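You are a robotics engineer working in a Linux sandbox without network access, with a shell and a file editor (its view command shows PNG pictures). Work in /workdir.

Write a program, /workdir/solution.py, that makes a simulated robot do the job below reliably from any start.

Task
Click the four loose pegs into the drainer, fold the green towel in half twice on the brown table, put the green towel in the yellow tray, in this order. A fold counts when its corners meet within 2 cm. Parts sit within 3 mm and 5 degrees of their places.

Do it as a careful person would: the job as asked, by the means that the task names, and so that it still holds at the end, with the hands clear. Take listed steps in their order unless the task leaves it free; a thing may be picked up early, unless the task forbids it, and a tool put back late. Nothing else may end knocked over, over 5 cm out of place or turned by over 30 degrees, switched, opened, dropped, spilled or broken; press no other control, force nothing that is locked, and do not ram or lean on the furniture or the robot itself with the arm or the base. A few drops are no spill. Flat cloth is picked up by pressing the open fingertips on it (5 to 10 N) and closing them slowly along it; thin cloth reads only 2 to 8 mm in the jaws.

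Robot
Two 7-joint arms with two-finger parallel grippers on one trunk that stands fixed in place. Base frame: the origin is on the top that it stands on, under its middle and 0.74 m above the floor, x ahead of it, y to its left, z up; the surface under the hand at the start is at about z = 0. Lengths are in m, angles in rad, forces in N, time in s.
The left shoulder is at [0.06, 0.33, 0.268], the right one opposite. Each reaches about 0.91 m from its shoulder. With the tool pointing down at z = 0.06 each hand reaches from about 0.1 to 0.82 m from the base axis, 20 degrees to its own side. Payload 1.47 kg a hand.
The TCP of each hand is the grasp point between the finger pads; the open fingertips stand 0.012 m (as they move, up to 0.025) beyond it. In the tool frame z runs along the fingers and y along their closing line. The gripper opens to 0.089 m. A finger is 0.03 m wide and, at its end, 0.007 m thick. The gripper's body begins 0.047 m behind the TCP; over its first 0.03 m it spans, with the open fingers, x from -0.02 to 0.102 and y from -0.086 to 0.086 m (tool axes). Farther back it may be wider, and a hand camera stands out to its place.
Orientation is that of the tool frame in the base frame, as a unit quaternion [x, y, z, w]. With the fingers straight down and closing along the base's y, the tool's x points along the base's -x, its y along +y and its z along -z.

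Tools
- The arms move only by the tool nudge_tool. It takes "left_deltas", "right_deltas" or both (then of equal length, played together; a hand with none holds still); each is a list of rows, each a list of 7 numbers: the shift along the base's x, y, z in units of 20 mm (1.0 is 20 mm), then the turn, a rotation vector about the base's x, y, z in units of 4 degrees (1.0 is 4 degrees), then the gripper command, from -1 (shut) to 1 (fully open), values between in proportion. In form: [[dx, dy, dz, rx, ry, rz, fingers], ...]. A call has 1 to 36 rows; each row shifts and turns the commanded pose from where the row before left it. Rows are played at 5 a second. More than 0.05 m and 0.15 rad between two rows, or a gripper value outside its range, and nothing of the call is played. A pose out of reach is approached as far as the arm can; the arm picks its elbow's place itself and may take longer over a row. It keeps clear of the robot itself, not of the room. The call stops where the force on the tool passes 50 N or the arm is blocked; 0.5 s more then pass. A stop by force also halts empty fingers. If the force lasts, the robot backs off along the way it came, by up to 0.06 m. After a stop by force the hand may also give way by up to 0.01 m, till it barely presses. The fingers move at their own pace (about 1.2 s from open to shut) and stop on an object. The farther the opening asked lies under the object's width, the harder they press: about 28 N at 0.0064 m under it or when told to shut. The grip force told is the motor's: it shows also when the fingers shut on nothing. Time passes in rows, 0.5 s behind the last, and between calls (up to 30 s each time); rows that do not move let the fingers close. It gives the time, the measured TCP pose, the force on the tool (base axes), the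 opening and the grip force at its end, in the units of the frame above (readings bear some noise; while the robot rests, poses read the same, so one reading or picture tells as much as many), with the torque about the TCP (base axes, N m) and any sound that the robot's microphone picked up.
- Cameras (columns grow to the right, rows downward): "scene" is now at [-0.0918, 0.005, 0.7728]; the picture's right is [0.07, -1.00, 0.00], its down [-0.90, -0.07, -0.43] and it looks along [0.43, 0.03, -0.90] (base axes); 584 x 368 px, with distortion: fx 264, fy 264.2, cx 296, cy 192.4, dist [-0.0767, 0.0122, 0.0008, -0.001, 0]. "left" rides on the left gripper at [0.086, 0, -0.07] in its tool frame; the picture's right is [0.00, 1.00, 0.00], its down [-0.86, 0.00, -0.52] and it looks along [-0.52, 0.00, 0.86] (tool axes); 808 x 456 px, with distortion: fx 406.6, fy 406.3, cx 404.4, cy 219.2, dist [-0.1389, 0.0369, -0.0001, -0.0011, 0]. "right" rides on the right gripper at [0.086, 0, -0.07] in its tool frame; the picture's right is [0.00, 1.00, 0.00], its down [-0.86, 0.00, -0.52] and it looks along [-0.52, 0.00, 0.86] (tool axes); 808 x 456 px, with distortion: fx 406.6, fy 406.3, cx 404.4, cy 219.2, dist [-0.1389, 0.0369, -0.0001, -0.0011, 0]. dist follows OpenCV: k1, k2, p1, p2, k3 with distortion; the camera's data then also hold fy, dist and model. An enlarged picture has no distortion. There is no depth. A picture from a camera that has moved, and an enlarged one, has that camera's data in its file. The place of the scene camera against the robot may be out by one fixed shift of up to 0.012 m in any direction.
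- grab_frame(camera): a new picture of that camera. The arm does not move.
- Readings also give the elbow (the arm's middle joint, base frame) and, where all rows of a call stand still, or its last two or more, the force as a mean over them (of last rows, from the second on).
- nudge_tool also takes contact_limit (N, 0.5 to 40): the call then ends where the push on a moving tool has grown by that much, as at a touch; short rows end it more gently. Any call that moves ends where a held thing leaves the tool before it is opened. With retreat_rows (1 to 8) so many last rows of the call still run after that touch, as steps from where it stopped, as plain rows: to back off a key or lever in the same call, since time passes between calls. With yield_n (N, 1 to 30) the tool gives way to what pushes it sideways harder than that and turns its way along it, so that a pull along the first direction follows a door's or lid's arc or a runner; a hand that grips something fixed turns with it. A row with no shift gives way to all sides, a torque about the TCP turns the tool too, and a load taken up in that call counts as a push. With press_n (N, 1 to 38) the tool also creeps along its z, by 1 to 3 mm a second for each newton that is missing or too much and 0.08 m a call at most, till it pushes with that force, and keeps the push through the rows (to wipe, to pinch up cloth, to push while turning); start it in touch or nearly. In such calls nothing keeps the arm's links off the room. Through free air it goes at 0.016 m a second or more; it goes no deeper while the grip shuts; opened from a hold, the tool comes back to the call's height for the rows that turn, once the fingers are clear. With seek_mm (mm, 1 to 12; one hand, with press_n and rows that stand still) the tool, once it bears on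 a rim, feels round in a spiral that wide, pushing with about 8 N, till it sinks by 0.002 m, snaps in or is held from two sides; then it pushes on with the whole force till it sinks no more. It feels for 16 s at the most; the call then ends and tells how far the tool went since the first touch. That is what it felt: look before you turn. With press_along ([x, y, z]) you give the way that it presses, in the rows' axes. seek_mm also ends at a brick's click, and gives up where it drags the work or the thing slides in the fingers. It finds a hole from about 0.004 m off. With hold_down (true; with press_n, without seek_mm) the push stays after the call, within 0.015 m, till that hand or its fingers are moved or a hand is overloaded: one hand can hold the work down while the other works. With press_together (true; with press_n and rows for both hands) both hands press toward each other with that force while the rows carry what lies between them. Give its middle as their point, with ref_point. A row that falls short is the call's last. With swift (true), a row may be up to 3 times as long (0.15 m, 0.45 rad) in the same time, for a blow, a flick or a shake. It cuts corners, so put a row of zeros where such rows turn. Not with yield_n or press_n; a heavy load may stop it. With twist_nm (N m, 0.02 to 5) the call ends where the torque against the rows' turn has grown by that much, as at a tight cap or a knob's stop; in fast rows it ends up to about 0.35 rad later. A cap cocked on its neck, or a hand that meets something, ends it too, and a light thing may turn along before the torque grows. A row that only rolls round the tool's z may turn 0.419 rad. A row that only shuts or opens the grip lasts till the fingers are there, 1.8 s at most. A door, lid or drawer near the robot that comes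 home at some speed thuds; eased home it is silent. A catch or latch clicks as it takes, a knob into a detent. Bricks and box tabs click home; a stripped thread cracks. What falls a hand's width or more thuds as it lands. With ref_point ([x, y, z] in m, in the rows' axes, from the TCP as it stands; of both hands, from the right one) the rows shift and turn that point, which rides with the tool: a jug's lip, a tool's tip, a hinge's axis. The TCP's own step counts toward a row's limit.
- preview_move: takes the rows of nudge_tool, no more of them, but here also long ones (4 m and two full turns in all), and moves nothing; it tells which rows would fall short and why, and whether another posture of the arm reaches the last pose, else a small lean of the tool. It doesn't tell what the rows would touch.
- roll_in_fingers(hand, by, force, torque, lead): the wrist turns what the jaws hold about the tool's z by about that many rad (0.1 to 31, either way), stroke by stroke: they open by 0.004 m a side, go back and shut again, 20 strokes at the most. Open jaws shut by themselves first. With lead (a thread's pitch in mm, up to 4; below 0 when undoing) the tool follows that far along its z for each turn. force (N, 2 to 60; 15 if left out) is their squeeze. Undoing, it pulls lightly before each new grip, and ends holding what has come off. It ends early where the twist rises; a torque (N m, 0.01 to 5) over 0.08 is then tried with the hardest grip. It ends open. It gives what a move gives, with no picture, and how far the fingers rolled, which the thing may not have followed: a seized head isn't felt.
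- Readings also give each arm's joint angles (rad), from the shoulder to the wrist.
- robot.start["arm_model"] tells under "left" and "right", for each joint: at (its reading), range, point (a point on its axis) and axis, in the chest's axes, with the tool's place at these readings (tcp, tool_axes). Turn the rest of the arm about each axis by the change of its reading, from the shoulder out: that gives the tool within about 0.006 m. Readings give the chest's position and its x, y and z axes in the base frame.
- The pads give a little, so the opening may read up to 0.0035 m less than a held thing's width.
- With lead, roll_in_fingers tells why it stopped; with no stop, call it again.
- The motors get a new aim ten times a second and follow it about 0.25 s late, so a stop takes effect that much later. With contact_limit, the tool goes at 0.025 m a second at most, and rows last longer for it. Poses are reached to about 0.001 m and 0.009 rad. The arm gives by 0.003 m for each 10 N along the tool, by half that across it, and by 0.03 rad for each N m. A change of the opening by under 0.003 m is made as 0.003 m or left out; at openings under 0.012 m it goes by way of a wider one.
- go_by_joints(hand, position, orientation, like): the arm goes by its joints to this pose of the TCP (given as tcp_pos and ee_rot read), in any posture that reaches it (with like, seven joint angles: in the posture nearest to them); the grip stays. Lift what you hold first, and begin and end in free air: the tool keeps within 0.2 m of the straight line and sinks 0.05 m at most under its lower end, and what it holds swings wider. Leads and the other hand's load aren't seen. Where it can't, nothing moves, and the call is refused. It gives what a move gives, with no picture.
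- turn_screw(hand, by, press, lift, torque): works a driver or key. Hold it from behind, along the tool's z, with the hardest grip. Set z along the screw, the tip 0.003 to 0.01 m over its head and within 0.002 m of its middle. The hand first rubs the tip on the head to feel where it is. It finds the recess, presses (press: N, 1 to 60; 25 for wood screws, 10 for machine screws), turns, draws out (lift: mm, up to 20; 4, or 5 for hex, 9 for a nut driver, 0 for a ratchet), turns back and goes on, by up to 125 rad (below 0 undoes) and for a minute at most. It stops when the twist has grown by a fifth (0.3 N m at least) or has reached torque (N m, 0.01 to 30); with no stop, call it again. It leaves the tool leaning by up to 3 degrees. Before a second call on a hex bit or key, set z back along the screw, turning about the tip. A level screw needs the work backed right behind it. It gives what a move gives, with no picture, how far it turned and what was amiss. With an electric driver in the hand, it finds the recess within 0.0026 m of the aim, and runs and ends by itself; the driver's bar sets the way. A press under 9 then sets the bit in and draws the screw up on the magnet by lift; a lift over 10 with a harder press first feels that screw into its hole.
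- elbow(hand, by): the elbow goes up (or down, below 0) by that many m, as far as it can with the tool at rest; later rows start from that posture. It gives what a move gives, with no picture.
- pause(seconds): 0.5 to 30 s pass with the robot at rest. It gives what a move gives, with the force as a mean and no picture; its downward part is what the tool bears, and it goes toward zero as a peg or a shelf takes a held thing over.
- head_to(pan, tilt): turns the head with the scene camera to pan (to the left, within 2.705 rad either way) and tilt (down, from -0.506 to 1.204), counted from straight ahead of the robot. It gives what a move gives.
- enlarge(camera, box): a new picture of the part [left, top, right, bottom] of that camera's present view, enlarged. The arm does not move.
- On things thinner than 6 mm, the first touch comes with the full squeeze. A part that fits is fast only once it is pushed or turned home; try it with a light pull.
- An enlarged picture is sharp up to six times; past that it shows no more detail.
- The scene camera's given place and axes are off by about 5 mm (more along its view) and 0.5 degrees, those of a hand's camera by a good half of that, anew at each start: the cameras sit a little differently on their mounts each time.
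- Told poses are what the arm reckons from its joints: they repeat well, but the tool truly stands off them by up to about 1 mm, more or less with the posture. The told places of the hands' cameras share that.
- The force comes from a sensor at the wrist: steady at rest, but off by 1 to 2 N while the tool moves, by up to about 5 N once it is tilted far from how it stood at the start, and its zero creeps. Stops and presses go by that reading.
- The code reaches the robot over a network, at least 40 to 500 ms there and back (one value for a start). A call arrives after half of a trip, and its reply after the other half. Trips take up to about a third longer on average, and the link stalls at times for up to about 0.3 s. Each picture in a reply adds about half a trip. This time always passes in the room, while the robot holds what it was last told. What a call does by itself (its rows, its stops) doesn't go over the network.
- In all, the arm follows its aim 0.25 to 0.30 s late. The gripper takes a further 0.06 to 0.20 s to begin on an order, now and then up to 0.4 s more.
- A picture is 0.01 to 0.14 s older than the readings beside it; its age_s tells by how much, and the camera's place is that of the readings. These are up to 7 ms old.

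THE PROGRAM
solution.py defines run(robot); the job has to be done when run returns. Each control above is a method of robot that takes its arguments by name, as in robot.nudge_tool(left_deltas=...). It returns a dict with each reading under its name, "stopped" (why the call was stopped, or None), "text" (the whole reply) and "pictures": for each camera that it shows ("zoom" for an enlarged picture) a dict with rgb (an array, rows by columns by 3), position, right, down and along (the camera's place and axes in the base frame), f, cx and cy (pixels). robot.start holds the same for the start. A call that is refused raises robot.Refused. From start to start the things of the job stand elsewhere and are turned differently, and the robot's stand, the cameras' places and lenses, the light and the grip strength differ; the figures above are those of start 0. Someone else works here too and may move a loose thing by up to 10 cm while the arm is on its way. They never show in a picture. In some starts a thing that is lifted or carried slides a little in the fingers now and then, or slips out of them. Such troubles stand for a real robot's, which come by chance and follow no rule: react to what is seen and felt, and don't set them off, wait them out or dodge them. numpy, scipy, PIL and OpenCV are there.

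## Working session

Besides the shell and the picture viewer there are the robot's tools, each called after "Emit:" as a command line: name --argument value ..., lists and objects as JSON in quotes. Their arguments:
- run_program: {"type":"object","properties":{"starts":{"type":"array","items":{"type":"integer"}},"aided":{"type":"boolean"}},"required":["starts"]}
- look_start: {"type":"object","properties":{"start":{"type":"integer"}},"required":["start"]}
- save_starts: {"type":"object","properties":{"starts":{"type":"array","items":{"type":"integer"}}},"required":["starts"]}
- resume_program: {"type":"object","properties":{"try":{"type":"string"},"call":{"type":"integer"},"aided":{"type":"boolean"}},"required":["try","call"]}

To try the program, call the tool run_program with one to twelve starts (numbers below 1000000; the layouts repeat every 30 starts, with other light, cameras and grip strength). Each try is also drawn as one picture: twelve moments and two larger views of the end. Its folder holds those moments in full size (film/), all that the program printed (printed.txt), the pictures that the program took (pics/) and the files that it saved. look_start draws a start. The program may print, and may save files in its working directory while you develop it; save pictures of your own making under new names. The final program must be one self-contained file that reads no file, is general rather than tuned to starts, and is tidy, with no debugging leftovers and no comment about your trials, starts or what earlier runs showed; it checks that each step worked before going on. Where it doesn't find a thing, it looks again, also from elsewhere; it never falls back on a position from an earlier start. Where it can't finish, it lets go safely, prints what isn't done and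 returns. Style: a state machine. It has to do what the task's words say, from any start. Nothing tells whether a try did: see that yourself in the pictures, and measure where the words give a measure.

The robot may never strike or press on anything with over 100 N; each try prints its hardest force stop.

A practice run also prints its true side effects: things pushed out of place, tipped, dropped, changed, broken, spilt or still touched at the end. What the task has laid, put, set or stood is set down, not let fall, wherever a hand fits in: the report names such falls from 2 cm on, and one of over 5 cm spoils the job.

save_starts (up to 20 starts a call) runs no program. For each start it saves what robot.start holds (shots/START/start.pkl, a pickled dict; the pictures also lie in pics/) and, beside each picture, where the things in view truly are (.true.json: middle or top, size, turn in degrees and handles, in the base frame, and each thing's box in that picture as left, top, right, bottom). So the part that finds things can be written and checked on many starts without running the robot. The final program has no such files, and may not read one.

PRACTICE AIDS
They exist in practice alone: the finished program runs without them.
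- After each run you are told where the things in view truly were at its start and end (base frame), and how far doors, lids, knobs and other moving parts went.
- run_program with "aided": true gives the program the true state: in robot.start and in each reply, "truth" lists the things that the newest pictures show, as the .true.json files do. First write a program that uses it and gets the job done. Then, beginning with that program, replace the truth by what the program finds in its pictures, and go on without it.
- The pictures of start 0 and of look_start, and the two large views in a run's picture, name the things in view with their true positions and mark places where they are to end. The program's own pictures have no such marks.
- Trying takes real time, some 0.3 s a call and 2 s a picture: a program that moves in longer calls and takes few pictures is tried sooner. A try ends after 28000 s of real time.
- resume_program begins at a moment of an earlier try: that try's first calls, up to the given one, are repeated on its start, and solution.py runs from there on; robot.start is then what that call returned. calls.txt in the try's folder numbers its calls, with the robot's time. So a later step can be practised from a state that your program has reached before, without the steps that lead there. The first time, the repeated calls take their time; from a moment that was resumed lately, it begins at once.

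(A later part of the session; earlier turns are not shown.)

```bash
cd /workdir; cat src/00_head* src/10_camera* src/20_motion*
```

```text
"""Click four pegs into the drainer, spread and fold the towel twice, and lay it in the tray."""
import contextlib
import itertools
from collections import namedtuple
from functools import cached_property

import cv2
import numpy as np
from scipy import ndimage, optimize
from scipy.spatial.transform import Rotation

# ---------------------------------------------------------------- the robot (m, rad)
HANDS = ("left", "right")
SIDE = {"left": 1.0, "right": -1.0}
OTHER = {"left": "right", "right": "left"}
BASE = {hand: np.array([0.06, 0.33 * SIDE[hand]]) for hand in HANDS}
SHOULDER_Z = 0.268
WRIST_BACK, WRIST_ASIDE = 0.247, 0.076      # the wrist's middle, from the TCP
WRIST_RANGE = (0.155, 0.615)                # its comfortable distances from the shoulder
MAX_OPENING = 0.089
ROW_SHIFT, ROW_TURN, MAX_ROWS = 0.02, np.radians(4.0), 36
UP = np.array([0.0, 0.0, 1.0])


class Setback(Exception):
    """A step did not work; the state machine looks again and decides how to go on."""


class Slipped(Setback):
    """What was held has left the fingers."""


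def wrap(angle):
    return (angle + np.pi) % (2 * np.pi) - np.pi


def unit(vector):
    return np.asarray(vector, float) / np.maximum(np.linalg.norm(vector, axis=-1, keepdims=True), 1e-9)


def heading(vector):
    return np.arctan2(vector[1], vector[0])


def direction(angle):
    return np.stack([np.cos(angle), np.sin(angle)], -1)


def across(vector):
    return np.asarray(vector)[..., 1::-1] * (-1.0, 1.0)


def at(xy, z):
    xy = np.asarray(xy, float)[..., :2]
    return np.concatenate([xy, np.broadcast_to(z, xy.shape[:-1])[..., None]], -1)


def distance(a, b):
    return float(np.linalg.norm(np.asarray(a, float) - np.asarray(b, float)))
# ---------------------------------------------------------------- cameras
CAMERA_PLACE = np.array([0.086, 0.0, -0.07])
CAMERA_AXES = np.array([[0.0, 1.0, 0.0], [-0.8564, 0.0, -0.5163], [-0.5163, 0.0, 0.8564]])
MOUNT_SPREAD = np.array([0.0016, 0.0016, 0.004, 0.004, 0.004, 0.004])
# Edges of a fully open finger as its camera sees them (tool axes), with the number of points taken on each.
FINGER_EDGES = (((0.015, 0.0521, -0.002), (0.015, 0.0521, 0.0087), 8),
                ((0.015, 0.0511, 0.0107), (0.015, 0.0481, 0.0107), 4),
                ((0.011, 0.0445, 0.0105), (-0.011, 0.0445, 0.0105), 10),
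                ((-0.0145, 0.0445, 0.0065), (-0.0145, 0.0445, -0.016), 10))


class View:
    """A picture with its camera's geometry; shift and turn (base axes) correct the told place and axes."""

    def __init__(self, picture, shift=0.0, turn=np.eye(3)):
        self.rgb = np.ascontiguousarray(picture["rgb"], np.uint8)
        self.shift, self.turn = shift, turn
        self.axes = np.array([picture[key] for key in ("right", "down", "along")], float) @ turn.T
        self.position = np.array(picture["position"], float) + shift
        self.focal = np.array([picture["f"], picture.get("fy", picture["f"])], float)
        self.centre = np.array([picture["cx"], picture["cy"]], float)
        self.dist = np.array(picture.get("dist", np.zeros(5)), float)
        self.size = np.array(self.rgb.shape[1::-1])

    def _distort(self, xy):
        k1, k2, p1, p2, k3 = self.dist
        x, y = xy[..., 0], xy[..., 1]
        r2 = np.minimum(x * x + y * y, 3.0)
        gain = 1 + r2 * (k1 + r2 * (k2 + r2 * k3))
        return np.stack([x * gain + 2 * p1 * x * y + p2 * (r2 + 2 * x * x),
                         y * gain + p1 * (r2 + 2 * y * y) + 2 * p2 * x * y], -1)

    def project_local(self, local):
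        depth = np.maximum(local[..., 2:], 1e-4)
        return self._distort(local[..., :2] / depth) * self.focal + self.centre

    def project(self, points):
        return self.project_local((np.asarray(points, float) - self.position) @ self.axes.T)

    def rays(self, pixels):
        seen = (np.asarray(pixels, float) - self.centre) / self.focal
        xy = seen.copy()
        for _ in range(12):
            xy += seen - self._distort(xy)
        return np.concatenate([xy, np.ones_like(xy[..., :1])], -1) @ self.axes

    def on_level(self, pixels, z=0.0):
        """Where the pixels' rays meet the level z, as x and y."""
        rays = self.rays(pixels)
        return self.position[:2] + rays[..., :2] * (z - self.position[2]) / np.minimum(rays[..., 2:], -1e-3)

    def shows(self, pixels, margin=0.0):
        return np.all((pixels >= margin) & (pixels <= self.size - 1 - margin), -1)

    def sample(self, image, points, outside=0.0):
        return sample(image, self.project(points), outside)

    @cached_property
    def colours(self):
        """Red, green and blue, lightly smoothed."""
        return cv2.split(cv2.GaussianBlur(self.rgb.astype(np.float32), (0, 0), 0.8))

    @cached_property
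    def edge_tensor(self):
        tones = [16 * np.sqrt(plane + 4) for plane in self.colours]
        du = [cv2.Sobel(plane, -1, 1, 0, scale=0.125) for plane in tones]
        dv = [cv2.Sobel(plane, -1, 0, 1, scale=0.125) for plane in tones]
        return cv2.merge([sum(a * b for a, b in zip(*pair)) for pair in ((du, du), (du, dv), (dv, dv))])

    def edge_match(self, points, tangents):
        """From -1 to 1 for each point of an outline: how well the picture shows an edge that runs its way."""
        pixels = self.project(points)
        run = self.project(points + 1e-3 * tangents) - pixels
        u, v = np.moveaxis(run / (np.linalg.norm(run, axis=-1, keepdims=True) + 1e-9), -1, 0)
        uu, uv, vv = np.moveaxis(sample(self.edge_tensor, pixels), -1, 0)
        along = np.maximum(uu * u * u + 2 * uv * u * v + vv * v * v, 0)
        over, along = np.sqrt(np.maximum(uu + vv - along, 0)), np.sqrt(along)
        return (over - along) / (over + along + 7.0)


def hand_view(picture, tcp, mount):
    """A hand camera's picture, tied to the TCP's reading; mount corrects the camera in its own axes."""
    told = View(picture)
    place = tcp + (CAMERA_AXES @ CAMERA_PLACE + mount[:3]) @ told.axes
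    return View(picture, place - told.position, Rotation.from_rotvec(mount[3:] @ told.axes).as_matrix())


def find_mount(view):
    """How a hand's camera truly sits, from the outline of its open fingers; None if that is not clear."""
    starts, ways, sides = (np.array(part) for part in zip(*[
        ((np.add(a, share * np.subtract(b, a))) * (1, side, 1), np.subtract(b, a) * (1, side, 1), side)
        for side in (-1, 1) for a, b, count in FINGER_EDGES for share in np.linspace(0, 1, count)]))

    def project(points, scaled):
        mount = scaled * MOUNT_SPREAD
        local = (points - CAMERA_PLACE) @ CAMERA_AXES.T - mount[:3]
        return view.project_local(local @ Rotation.from_rotvec(mount[3:]).as_matrix())

    pixels = project(starts, np.zeros(6))
    tangents = project(starts + 0.01 * ways, np.zeros(6)) - pixels
    normals = tangents[:, ::-1] * (-1, 1) * (sides / np.linalg.norm(tangents, axis=1))[:, None]
    grey = cv2.GaussianBlur(view.rgb.mean(2).astype(np.float32), (0, 0), 1.0)

    def rise(image, places):
        return sample(image, places + normals) - sample(image, places - normals)

    shifts = np.array(list(itertools.product(range(-30, 31), repeat=2)))[:, None]
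    votes = np.clip(rise(np.log(grey + 25), pixels + shifts), -0.1, 0.15)
    for side in (-1, 1):
        pixels[sides == side] += shifts[votes[:, sides == side].sum(1).argmax(), 0]
    steps = np.arange(-4, 4.01, 0.1)[:, None] * np.ones(len(pixels))
    for _ in range(3):
        rises = rise(grey, pixels + steps[..., None] * normals)
        edges = pixels + np.average(steps, 0, np.maximum(rises - 0.5 * rises.max(0), 1e-9))[:, None] * normals
        clear = rises.max(0) > 3
        fit = optimize.least_squares(lambda m: np.r_[((project(starts, m) - edges) * normals).sum(1)[clear] / 0.6, m],
                                     np.zeros(6), loss="soft_l1")
        pixels = project(starts, fit.x)
    good = np.sum(np.abs(fit.fun[:-6]) < 1.5) > 0.62 * len(clear) and np.abs(fit.x).max() < 4.5
    return fit.x * MOUNT_SPREAD if good else None


def sample(image, pixels, outside=0.0):
    """Bilinear values of an image at any array of pixels."""
    flat = np.clip(pixels, -1e4, 1e4).reshape(-1, 2).astype(np.float32)
    count = len(flat)
    flat = np.resize(flat, (-(-count // 1024), 1024, 2))
    values = cv2.remap(image, flat, None, cv2.INTER_LINEAR, borderValue=(outside,) * 4)
    return values.reshape((-1,) + image.shape[2:])[:count].reshape(pixels.shape[:-1] + image.shape[2:])


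class Grid:
    """A map of part of the table: columns run along x, rows along y."""

    def __init__(self, low, high, step):
        self.low, self.step = np.array(low, float), step
        counts = np.ceil((np.array(high) - self.low) / step).astype(int) + 1
        self.xy = self.low + step * np.stack(np.meshgrid(np.arange(counts[0]), np.arange(counts[1])), -1)
        self.shape = self.xy.shape[:2]

    def level(self, z):
        return np.concatenate([self.xy, np.full(self.shape + (1,), z)], -1)

    def cell(self, xy):
        return (np.asarray(xy, float) - self.low) / self.step

    def place(self, cell):
        return self.low + self.step * np.asarray(cell, float)


def climb(score, start, steps, rounds=4, reach=2):
    """Maximises score (of an array of parameter sets) on ever finer grids; gives the parameters and their score."""
    best, steps = np.array(start, float), np.array(steps, float)
    for _ in range(rounds):
        trials = best + steps * np.array(list(itertools.product(range(-reach, reach + 1), repeat=len(best))))
        scores = score(trials)
        best, steps, reach = trials[scores.argmax()], steps / 2, min(reach, 2)
    return best, float(scores.max())


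def peaks(values, radius, count):
    """Cells (column, row) of the highest local maxima of a map."""
    rows, columns = np.nonzero((values == ndimage.maximum_filter(values, 2 * radius + 1)) & (values > 0))
    return np.stack([columns, rows], 1)[np.argsort(-values[rows, columns])[:count]]
# ---------------------------------------------------------------- moving the arms
class Pose(namedtuple("Pose", "p az lean", defaults=(np.zeros(2),))):
    """The TCP's place; az: where the hand's camera side points; lean: where to and how far the fingers slant."""

    def rotation(self):
        return slant(self.lean) * Rotation.from_euler("yz", [np.pi, self.az - np.pi])


def slant(lean):
    return Rotation.from_rotvec(at(-across(lean), 0.0))


def radial(hand, point):
    """Direction from the arm's base to a point."""
    return heading(np.asarray(point)[:2] - BASE[hand])


def lean_needed(hand, place):
    """The least outward lean (inward below zero) that keeps the wrist well within the arm's reach."""
    leans = np.radians(sorted(range(-26, 61, 2), key=abs))
    wrist = np.hypot(distance(place[:2], BASE[hand]) - WRIST_BACK * np.sin(leans) - WRIST_ASIDE * np.cos(leans),
                     place[2] - SHOULDER_Z + WRIST_BACK * np.cos(leans) - WRIST_ASIDE * np.sin(leans))
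    return leans[np.argmin(np.abs(wrist - np.clip(wrist, *WRIST_RANGE)))]


def easy(hand, place, az=None):
    """A pose at that place, as upright as the arm's reach allows; unless told, the camera points outward."""
    place, outward = np.asarray(place, float), radial(hand, place)
    return Pose(place, outward if az is None else az, lean_needed(hand, place) * direction(outward))


def unwound(hand, pose):
    """The same pose, its azimuth counted so that the last joint never has to pass its stop."""
    outward = radial(hand, pose.p)
    return pose._replace(az=outward + wrap(pose.az - outward))


def blend(a, b, share):
    return Pose(*(x + (y - x) * share for x, y in zip(a, b)))


def swing(hand, start, end, count=None):
    """Poses that lead from start to end round the arm's own base instead of across it."""
    first, turn = radial(hand, start.p), wrap(radial(hand, end.p) - radial(hand, start.p))
    count = count or int(abs(turn) / 0.45) + 1
    end, poses = unwound(hand, end), []
    for share in np.arange(1, count + 1) / count:
        reach = np.interp(share, (0, 1), [distance(pose.p[:2], BASE[hand]) for pose in (start, end)])
        pose = blend(start, end, share)
        poses.append(pose._replace(p=at(BASE[hand] + reach * direction(first + share * turn), pose.p[2])))
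    return poses


class Arms:
    """The robot's controls, with the newest readings kept."""

    def __init__(self, robot):
        self.robot = robot
        self.reading = robot.start
        self.heard = ""
        self.mount = {hand: np.zeros(6) for hand in HANDS}
        self.asked = {hand: 0.0 if self.squeeze(hand) > 3 else self.opening(hand) for hand in HANDS}

    def call(self, control, **arguments):
        try:
            reply = getattr(self.robot, control)(**arguments)
        except self.robot.Refused as refusal:
            raise Setback(f"{control} was refused: {refusal}") from None
        if "left_tcp_pos" in reply:
            self.reading = reply
        self.heard += str(reply.get("heard", ""))
        return reply

    # readings
    def place(self, hand):
        return np.array(self.reading[hand + "_tcp_pos"], float)

    def rotation(self, hand):
        return Rotation.from_quat(self.reading[hand + "_ee_rot"])

    def force(self, hand):
        return np.array(self.reading[hand + "_ft_force"], float)

    def opening(self, hand):
        return float(self.reading[hand + "_gripper_width"])

    def squeeze(self, hand):
        return float(self.reading[hand + "_grasp_force"])

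    def pose(self, hand):
        place, fingers = self.place(hand), self.rotation(hand).apply(UP)
        lean = unit(fingers[:2]) * np.arctan2(np.hypot(*fingers[:2]), -fingers[2])
        az = heading((slant(lean).inv() * self.rotation(hand)).apply((1.0, 0.0, 0.0)))
        wound = radial(hand, place) + SIDE[hand] * self.reading[hand + "_joint angles"][6]
        return Pose(place, wound + wrap(az - wound), lean)

    # pictures
    def picture(self, camera):
        return self.call("grab_frame", camera=camera)["pictures"][camera]

    def look(self, camera):
        picture = self.picture(camera)
        return hand_view(picture, self.place(camera), self.mount[camera]) if camera in HANDS else View(picture)

    def enlarge(self, camera, view, points, margin):
        """An enlarged picture of the part of the present view that holds the points."""
        pixels = view.project(points)
        low = np.clip(pixels.min(0) - margin, 0, view.size - 24)
        high = np.clip(pixels.max(0) + margin, low + 20, view.size - 1)
        reply = self.call("enlarge", camera=camera, box=[int(v) for v in (*low, *high)])
        return View(reply["pictures"]["zoom"], view.shift, view.turn)

    # moves
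    def _rows(self, ways, step):
        """Rows that take each hand through its poses, all hands in step."""
        tracks = {hand: [self.pose(hand)] for hand in ways}
        for stage in zip(*ways.values()):
            legs = {hand: (tracks[hand][-1], unwound(hand, pose)) for hand, pose in zip(ways, stage)}
            length = max(max(distance(a.p, b.p) / step, np.hypot(b.az - a.az, distance(a.lean, b.lean)) / (3.2 * step))
                         for a, b in legs.values())
            count = max(1, int(np.ceil(length - 0.02)))
            for hand, (a, b) in legs.items():
                tracks[hand] += [blend(a, b, k / count) for k in range(1, count + 1)]
        rows = {}
        for hand, track in tracks.items():
            turns = [self.rotation(hand)] + [pose.rotation() for pose in track[1:]]
            fingers = self.fingers(self.asked[hand])
            rows[hand] = [[*((b.p - a.p) / ROW_SHIFT), *((s * r.inv()).as_rotvec() / ROW_TURN), fingers]
                          for a, b, r, s in zip(track, track[1:], turns, turns[1:])]
        return rows

    @staticmethod
    def fingers(opening):
        return float(np.clip(2 * opening / MAX_OPENING - 1, -1, 1))

    def play(self, rows, **options):
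        """Plays rows; tells whether they ended at a touch that was asked for."""
        for first in range(0, len(next(iter(rows.values()))), MAX_ROWS):
            part = {hand + "_deltas": np.array(part[first:first + MAX_ROWS], float).tolist()
                    for hand, part in rows.items()}
            reply = self.call("nudge_tool", **part, **options)
            if reply["stopped"]:
                if "as much as was asked" in reply["stopped"]:
                    return True
                raise (Slipped if "left the tool" in reply["stopped"] else Setback)(reply["stopped"])
        return False

    def travel(self, ways, step=0.045, openings=None, slack=0.004, **options):
        """Moves one or both hands through lists of poses; tells whether a touch ended the move."""
        self.asked.update(openings or {})
        for _ in range(2):
            if self.play(self._rows(ways, step), **options):
                return True
            ways = {hand: way[-1:] for hand, way in ways.items() if distance(self.place(hand), way[-1].p) > slack}
            if not ways:
                return False
        raise Setback(f"the {' and '.join(ways)} hand fell short of its aim")

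    def go(self, hand, *poses, opening=None, **options):
        return self.travel({hand: poses}, openings=None if opening is None else {hand: opening}, **options)

    def swing_to(self, hand, pose, *then, **options):
        return self.go(hand, *swing(hand, self.pose(hand), pose), *then, **options)

    def press(self, hand, force, rows, shift=(0.0, 0.0), **options):
        """Pushes straight down with that force, meanwhile shifting sideways."""
        row = [*(np.asarray(shift) / rows / ROW_SHIFT), 0, 0, 0, 0, self.fingers(self.asked[hand])]
        self.play({hand: [row] * rows}, press_n=force, press_along=[0, 0, -1], **options)

    def shifted(self, hand, shift):
        pose = self.pose(hand)
        return pose._replace(p=pose.p + np.asarray(shift, float))

    def grip(self, openings):
        self.asked.update(openings)
        self.play({hand: [[0] * 6 + [self.fingers(opening)]] for hand, opening in openings.items()})

    def close_pressing(self, hand, opening, toward):
        """Closes the fingers slowly while their tips press down; the finger on the side toward stays where it is."""
        widths = [*np.arange(self.asked[hand], max(0.0125, opening + 0.003), -0.005), opening]
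        self.asked[hand] = opening
        rows = [[*(toward * (wider - width) / 2 / ROW_SHIFT), 0, 0, 0, 0, self.fingers(width)]
                for wider, width in zip(widths[:1] + widths, widths)]
        self.play({hand: rows}, press_n=8, press_along=[0, 0, -1])

    def reachable(self, ways):
        """Asks the robot whether the hands can go through these poses from where they are."""
        rows = self._rows(ways, 0.3)
        try:
            reply = self.call("preview_move", **{hand + "_deltas": np.array(part).tolist() for hand, part in rows.items()})
        except Setback:
            return False
        return "fall short" not in reply["text"]

    def take_posture(self, hand, pose):
        """Goes to a pose by the joints, into the posture with the elbow straight up."""
        outward = radial(hand, pose.p)
        like = [-SIDE[hand] * outward, -0.5, 0.0, 2.1, 0.0, 1.4, SIDE[hand] * wrap(pose.az - outward)]
        reply = self.call("go_by_joints", hand=hand, position=pose.p.tolist(),
                          orientation=pose.rotation().as_quat().tolist(), like=like)
        if reply["stopped"]:
            raise Setback(reply["stopped"])
```

```bash
cd /workdir; cat src/60_spread* src/65_fold*
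```

```text
# ---------------------------------------------------------------- the job: spreading the towel
TOWEL = np.array([0.37, 0.26])
TIPS = 0.025                # the shut fingertips stand this far below the TCP
HOVER_Z, HANG_Z = 0.12, 0.475
Grip = namedtuple("Grip", "depth opening lean")     # depth: from the cloth's edge to the inner finger
ONE_LAYER, TWO_LAYERS, FOUR_LAYERS = Grip(0.027, 0.044, 2.3), Grip(0.032, 0.048, 5.0), Grip(0.04, 0.055, 9.0)
GENTLE = 0.007              # the opening that holds a bunch of layers without knotting them
CORNER_TURN = np.radians(45)


class Spreader(RoomMaker):
    """The states that get the crumpled towel flat, by moving one hand after the other to its free corners."""

    def __init__(self, robot):
        super().__init__(robot)
        self.holder = None      # the hand that has held the towel for longer

    @property
    def lead(self):
        """The hand whose arm stands nearer to the patch."""
        return "left" if self.mid > 0 else "right"

    def abreast(self, ahead, span, z):
        """Both hands side by side; where there is room between them, they are turned as the towel's corners are."""
        turn = CORNER_TURN * np.clip((span - 0.22) / 0.06, 0, 1)
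        ahead = min(ahead, 0.605 - 0.102 * np.cos(turn) - self.far)
        return {hand: easy(hand, self.spot(ahead, SIDE[hand] * span / 2, z), -SIDE[hand] * turn) for hand in HANDS}

    def together(self, *stages, **options):
        return self.arms.travel({hand: [stage[hand] for stage in stages] for hand in HANDS}, **options)

    def span(self):
        return distance(*(self.arms.place(hand) for hand in HANDS))

    def overview(self, whole_table=False):
        """The towel as the head sees it."""
        low, high = (((0.0, -0.6), (0.68, 0.7)) if whole_table else
                     (self.spot(-0.26, -0.27, 0.0)[:2], self.spot(0.10, 0.27, 0.0)[:2]))
        bounds = at(list(itertools.product(*zip(low, high))), 0.0)
        return Cloth(self.arms.enlarge("scene", self.head_view, bounds, 4), low, high)

    def close_look(self, hand, near, reach=0.09):
        return Cloth(self.arms.look(hand), near - reach, near + reach, 0.001)

    # pinching
    def hand_fits(self, hand, xy, az, opening):
        """Whether the hand can stand on the table there."""
        frame, other = Box(xy, az, None), self.arms.pose(OTHER[hand])
        body = frame.place([(0.105, 0.025), (0.105, -0.025), (0.0, 0.07), (0.0, -0.07), (-0.04, 0.0)])
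        tips = frame.place(list(itertools.product((-0.016, 0.016), np.linspace(-1, 1, 15) * (opening / 2 + 0.008))))
        return (0.215 < distance(xy, BASE[hand]) < 0.70 and abs(wrap(az - radial(hand, xy))) < np.radians(135)
                and self.has_room(body) and np.linalg.norm(body - other.p[:2], axis=1).min() > 0.11
                and self.table.outside(tips).max() < 0.015 and np.abs(self.tray.outside(tips) + 0.002).min() > 0.004
                and min(box.outside(tips).min() for box in (self.block, self.drainer)) > 0.002)

    def pinch_pose(self, hand, corner, grip=ONE_LAYER):
        """The hand closing along a corner's middle line, its camera on a side where there is room; or None.

        It leans so that the outer finger sweeps the table while the inner one rests on the cloth."""
        xy = corner.tip + (grip.depth - grip.opening / 2) * direction(corner.inward)
        for az in sorted(corner.inward + np.array([-1, 1]) * np.pi / 2, key=lambda az: abs(wrap(az - radial(hand, xy)))):
            if self.hand_fits(hand, xy, az, grip.opening):
                return Pose(at(xy, TIPS), az, np.radians(grip.lean) * direction(corner.inward))
        return None

    def holds(self, hand):
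        return self.arms.asked[hand] < 0.02 and self.arms.opening(hand) > 0.0012

    def firm_up(self, hand):
        """Shuts a gentle grip in which only a thin part of the towel lies."""
        if self.arms.asked[hand] == GENTLE and self.arms.opening(hand) < GENTLE + 0.001:
            self.arms.grip({hand: 0.0})

    def let_go(self, *hands):
        self.arms.grip({hand: 0.05 for hand in hands})

    def hover(self, hand, pose, opening):
        way = self.route(hand, pose) if distance(self.arms.place(hand)[:2], pose.p[:2]) > 0.05 else []
        self.arms.go(hand, *way, pose._replace(p=at(pose.p, HOVER_Z)), opening=opening)

    def nip(self, hand, pose, grip, opening=0.0):
        """Presses the open fingertips on the cloth and closes them slowly; tells whether they hold it."""
        arms = self.arms
        arms.go(hand, *(pose._replace(p=at(pose.p, z)) for z in (0.08, 0.05)), step=0.03, opening=grip.opening)
        arms.go(hand, pose._replace(p=at(pose.p, 0.012)), contact_limit=4, slack=0.02)
        felt = [arms.place(hand)[2]]
        arms.close_pressing(hand, opening, unit(pose.lean))
        felt += [arms.opening(hand), arms.squeeze(hand)]
        self.firm_up(hand)
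        for rise in (0.03, 0.04):
            if arms.asked[hand] == GENTLE:
                with contextlib.suppress(Slipped):
                    arms.go(hand, arms.shifted(hand, rise * UP), step=0.02, slack=0.02)
                felt += [arms.opening(hand)]
                self.firm_up(hand)
        note("pinched", hand, felt, arms.place(hand), "w", arms.opening(hand))
        return self.holds(hand)

    def pinch(self, hand, corner, opening=GENTLE):
        """Pinches a corner of the towel after a close look at it; gives the corner as seen, or None."""
        for _ in range(3):
            pose = self.pinch_pose(hand, corner)
            if pose is None:
                break
            self.hover(hand, pose, ONE_LAYER.opening)
            near = [c for c in self.close_look(hand, corner.tip).corners()
                    if distance(c.tip, corner.tip) < 0.045 and abs(wrap(c.inward - corner.inward)) < 1.0]
            corner = min(near, key=lambda c: distance(c.tip, corner.tip) + 0.003 * c.flaw, default=None)
            note("corner", hand, corner and tuple(corner), true_near(corner))
            pose = corner and self.pinch_pose(hand, corner)
            if pose is None:
                break
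            with contextlib.suppress(Slipped):
                if self.nip(hand, pose, ONE_LAYER, opening):
                    return corner
            self.let_go(hand)
        return None

    def check_holds(self, *hands):
        for hand in hands:
            self.firm_up(hand)
            if not self.holds(hand):
                raise Slipped("the towel slipped out")

    # states
    def take_corner(self):
        """Takes the towel, as it lies, by what looks most like one of its corners."""
        self.park(*HANDS)
        cloth = self.overview(whole_table=True)
        note_truth(self.arms)
        choices = sorted(itertools.product(cloth.corners(), HANDS), key=lambda choice: 0.08 * choice[0].flaw
                         - 4 * distance(choice[0].tip, cloth.outline.mean(0)) + 0.6 * (choice[1] != self.lead))
        for corner, hand in [choice for choice in choices if self.pinch_pose(choice[1], choice[0])][:3]:
            if self.pinch(hand, corner):
                self.holder = hand
                return self.lift_towel
            self.park(hand)
        raise Setback("no corner of the towel could be pinched")

    def in_lane(self, hand, along, z):
        """A pose over the lane that crosses the patch toward the leading hand's side."""
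        place = self.spot(-0.06, along * SIDE[self.lead], z)
        place[1] = np.clip(place[1], BASE[hand][1] - 0.6, BASE[hand][1] + 0.6)
        return easy(hand, place)

    def lift_towel(self):
        arms, hand = self.arms, self.holder
        start, end = arms.pose(hand), self.in_lane(hand, -0.17, 0.42)
        arms.go(hand, easy(hand, at(start.p + (end.p - start.p) / 3, 0.38), start.az), step=0.025)
        self.check_holds(hand)
        return self.take_tail if hand == self.lead else self.lay_out

    def lay_out(self):
        """Lays the towel down at full length, where the leading hand can take it."""
        arms, hand = self.arms, self.holder
        arms.swing_to(hand, self.in_lane(hand, -0.19, 0.44), step=0.03)
        arms.go(hand, *(self.in_lane(hand, *point) for point in ((-0.09, 0.31), (0.18, 0.11), (0.19, 0.06))), step=0.03)
        self.let_go(hand)
        return self.take_corner

    def take_tail(self):
        """The hanging towel ends in one of its corners: trails that on to the table and pinches it."""
        arms, holder, picker = self.arms, self.lead, OTHER[self.lead]
        arms.swing_to(holder, self.in_lane(holder, -0.19, HANG_Z), step=0.03)
        arms.go(holder, self.in_lane(holder, 0.08, 0.33), self.in_lane(holder, 0.23, 0.21), step=0.03)
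        self.check_holds(holder)
        tails = [c for c in self.overview().corners() if self.pinch_pose(picker, c)]
        note_truth(arms)
        tail = min(tails, key=lambda c: SIDE[holder] * c.tip[1] + 0.006 * c.flaw, default=None)
        if not (tail and self.pinch(picker, tail)):
            raise Setback("the towel's tail could not be pinched")
        return self.open_up

    def stretch(self):
        """Lifts the towel between both hands and draws it taut; gives their span."""
        self.together(self.abreast(-0.06, np.clip(self.span(), 0.18, 0.28), 0.33))
        self.together(self.abreast(-0.06, 0.44, 0.33), contact_limit=2)
        note("stretch", self.span(), [self.arms.opening(h) for h in HANDS])
        self.check_holds(*HANDS)
        return self.span()

    def far_edge(self, cloth):
        """The corners, by hand, of a whole long edge that lies straight at the patch's far side; or None."""
        found = {hand: [c for c in cloth.corners() if abs(wrap(c.inward + SIDE[hand] * 0.75 * np.pi)) < 0.6
                        and c.tip[0] > self.far - 0.09] for hand in HANDS}
        for left, right in itertools.product(*found.values()):
            line, ahead = np.linspace(left.tip, right.tip, 30)[3:-3], -across(unit(left.tip - right.tip))
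            if (abs(distance(left.tip, right.tip) - TOWEL[0] + 0.007) < 0.022
                    and cloth.covers(line - 0.015 * ahead).all() and not cloth.covers(line + 0.02 * ahead).any()):
                return {"left": left, "right": right}
        return None

    def open_up(self):
        """Trails the taut towel's lower part on to the patch; unless it is open then, one hand moves to a free corner."""
        span = self.stretch() - 0.01
        hang = np.interp(span, (0.21, 0.30, 0.39), (0.35, 0.24, 0.225))
        self.together(self.abreast(-0.03, span, hang + 0.07), self.abreast(0.09, span, hang + 0.045), step=0.03)
        self.together(*(self.abreast(ahead, span, z) for ahead, z in
                        ((-0.03, hang - 0.015), (-0.17, hang - 0.115), (-0.17, 0.11))), step=0.025)
        self.check_holds(*HANDS)
        cloth = self.overview()
        note_truth(self.arms)
        note("ears", [tuple(c) for c in cloth.corners() if c.tip[0] > self.far - 0.09])
        if self.far_edge(cloth):
            self.together(self.abreast(-0.18, span, 0.06), step=0.025)
            self.let_go(*HANDS)
            return self.take_edge
        ears = [c for c in cloth.corners() if abs(wrap(c.inward - np.pi)) < 1.2 and c.tip[0] > self.far - 0.085]

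        def doubt(ear, picker):
            due = self.holder if span < 0.385 else "left" if ear.tip[1] > self.mid else "right"
            return 0.012 * ear.flaw - ear.tip[0] + 0.1 * (picker != due)

        choices = [(ear, picker) for ear in ears for picker in HANDS if self.pinch_pose(picker, ear)]
        if not choices:
            raise Setback("no corner of the towel lies free")
        ear, picker = min(choices, key=lambda choice: doubt(*choice))
        self.let_go(picker)
        self.holder = OTHER[picker]
        if not self.pinch(picker, ear):
            raise Setback("the towel's free corner could not be pinched")
        return self.open_up
# ---------------------------------------------------------------- the job: folding the towel
class Folder(Spreader):
    """The states that fold the towel twice and lay it in the tray."""

    def take_edge(self):
        self.park(*HANDS)
        cloth = self.overview()
        note_truth(self.arms)
        note("flat", tuple(cloth.box()), cloth.area, [tuple(c) for c in cloth.corners()])
        corners = self.far_edge(cloth)
        if not corners:
            raise Setback("the towel's far edge does not lie free")
        if not all(self.pinch(hand, corners[hand], 0.0) for hand in HANDS):
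            raise Setback("a far corner of the towel could not be pinched")
        return self.fold_once

    def lying_corner(self, hand):
        """The corner of the towel's lower half on that hand's side."""
        near, inward = self.spot(0.0, SIDE[hand] * TOWEL[0] / 2, 0.0)[:2], -SIDE[hand] * 0.75 * np.pi
        found = [c for c in self.close_look(hand, near).corners()
                 if abs(wrap(c.inward - inward)) < 0.6 and distance(c.tip, near) < 0.07]
        if not found:
            raise Setback("a corner of the towel's lower half does not lie free")
        return min(found, key=lambda c: c.tip @ direction(inward))

    def fold_once(self):
        """Hangs the towel from one long edge, lays its lower half and brings the held corners on to the lying ones."""
        arms, span = self.arms, self.span() - 0.004
        self.together(self.abreast(-0.04, span, 0.16), self.abreast(-0.04, span, 0.31), self.abreast(0.09, span, 0.28),
                      step=0.03)
        peering = {hand: pose._replace(lean=np.radians(15) * direction(pose.az))
                   for hand, pose in self.abreast(-0.09, span, 0.11).items()}
        self.together(*(self.abreast(ahead, span, z) for ahead, z in ((-0.01, 0.225), (-0.135, 0.165), (-0.125, 0.135))),
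                      peering, step=0.02)
        self.check_holds(*HANDS)
        left, right = (self.lying_corner(hand) for hand in HANDS)
        note_truth(arms)
        note("tips", tuple(left), tuple(right), span)
        ahead = -across(unit(left.tip - right.tip))
        middle = (left.tip + right.tip) / 2 - (ONE_LAYER.depth * np.cos(CORNER_TURN) - 0.001) * ahead
        self.together(*({hand: easy(hand, at(middle + SIDE[hand] * span / 2 * across(ahead) - short * ahead, z),
                                    heading(ahead) - SIDE[hand] * CORNER_TURN) for hand in HANDS}
                        for short, z in ((0.02, 0.06), (0.003, 0.042), (0.0, 0.033))), step=0.01, slack=0.002)
        arms.look("left")
        note_truth(arms)
        self.let_go(*HANDS)
        return self.fold_twice

    def look_down(self, hand, near, az):
        """The towel round a place, seen from above it."""
        self.arms.go(hand, *self.route(hand, easy(hand, at(near + 0.015 * direction(az), 0.2), az)), opening=MAX_OPENING)
        return self.close_look(hand, near, 0.13)

    def strip_end(self, hand, near, inward):
        """The middle of the folded towel's end, from close by."""
        frame = Box(near, inward, None)
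        local = frame.local(self.look_down(hand, near, np.arctan(np.tan(inward + np.pi / 2))).outline)
        sides = local[(local[:, 0] > 0.02) & (local[:, 0] < 0.06), 1]
        if len(sides) < 20:
            raise Setback("the folded towel is no longer where it was")
        middle = (sides.max() + sides.min()) / 2
        end = local[(np.abs(local[:, 1] - middle) < 0.045) & (local[:, 0] < 0.04)]
        slope, offset = np.polyfit(end[:, 1] - middle, end[:, 0], 1)
        note("end", frame.place((offset, middle)), slope, "width", np.ptp(sides))
        return Corner(frame.place((offset, middle)), inward - np.arctan(slope), 0.0)

    def fold_twice(self):
        arms, hand = self.arms, self.lead
        self.park(*HANDS)
        cloth = self.overview()
        strip = cloth.box()
        note_truth(arms)
        note("strip", tuple(strip), cloth.area)
        along = direction(strip.yaw) * np.sign(direction(strip.yaw)[1]) * SIDE[self.tray_hand()]
        goal = self.strip_end(hand, strip.centre + strip.size[0] / 2 * along, heading(-along))
        end = self.strip_end(hand, strip.centre - strip.size[0] / 2 * along, heading(along))
        start = self.pinch_pose(hand, end, TWO_LAYERS)
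        if not (start and self.nip(hand, start, TWO_LAYERS)):
            raise Setback("the folded towel's end could not be pinched")
        start = Pose(at(end.tip + TWO_LAYERS.depth * direction(end.inward), TIPS + 0.002), start.az)
        finish = Pose(at(goal.tip + TWO_LAYERS.depth * direction(goal.inward), 0.037),
                      start.az + wrap(goal.inward + np.pi - end.inward))
        rise, angles = 0.4 * distance(start.p, finish.p), np.linspace(0, np.pi, 11)[1:]
        arc = [blend(start, finish, (1 - np.cos(angle)) / 2) for angle in angles]
        arms.go(hand, *(pose._replace(p=pose.p + rise * np.sin(angle) * UP) for pose, angle in zip(arc, angles)), step=0.015)
        arms.look(hand)
        note_truth(arms)
        self.let_go(hand)
        return self.carry

    def carry(self):
        """Takes the folded towel by its four corners and trails it into the tray."""
        arms, hand = self.arms, self.tray_hand()
        self.park(*HANDS)
        cloth = self.overview()
        packet = cloth.box()
        note_truth(arms)
        note("folded", tuple(packet), cloth.area)
        along = direction(packet.yaw) * np.sign(direction(packet.yaw)[1]) * SIDE[hand]
        ahead = -SIDE[hand] * across(along)
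        near, inward = packet.centre + packet.size @ (along, ahead) / 2, heading(-along - ahead)
        corner = min(self.look_down(hand, near, heading(ahead)).corners(), key=lambda c: distance(c.tip, near))
        corner = corner._replace(inward=inward)
        note("stack", tuple(corner))
        pose = self.pinch_pose(hand, corner, FOUR_LAYERS)
        if not (pose and self.nip(hand, pose, FOUR_LAYERS)):
            raise Setback("the folded towel could not be pinched")
        held = corner.tip + FOUR_LAYERS.depth * direction(inward)
        trail = unit(packet.centre - held)
        arms.go(hand, *(easy(hand, at(held + run * trail, z), pose.az) for run, z in
                        ((0.01, 0.09), (0.06, 0.17), (0.10, 0.28))), step=0.02)
        self.overview()
        note_truth(arms)
        ways = []
        for yaw in (self.tray.yaw, self.tray.yaw + np.pi):
            goal = Box(self.tray.centre, yaw, None)
            ways.append([easy(hand, at(goal.place(packet.local(held + run * trail)), z), pose.az + yaw - packet.yaw)
                         for run, z in ((0.215, 0.28), (0.215, 0.245), (0.125, 0.195), (0.025, 0.09), (0.0, 0.045))])
        way = min(ways, key=lambda way: max(abs(wrap(pose.az - radial(hand, pose.p))) for pose in way))
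        arms.swing_to(hand, way[0], step=0.02)
        arms.go(hand, *way[1:], step=0.015)
        arms.look("scene")
        note_truth(arms)
        self.let_go(hand)
        self.park(hand)
        arms.enlarge("scene", self.head_view, at(self.tray.place([(.15, .12), (-.15, .12), (.15, -.12), (-.15, -.12)]), 0.0), 4)
        note_truth(arms)
        return self.tidy_up

    def tidy_up(self):
        if self.tray_home:
            self.slide_tray(self.tray_home.centre)
        self.park(*HANDS)
        return None
```

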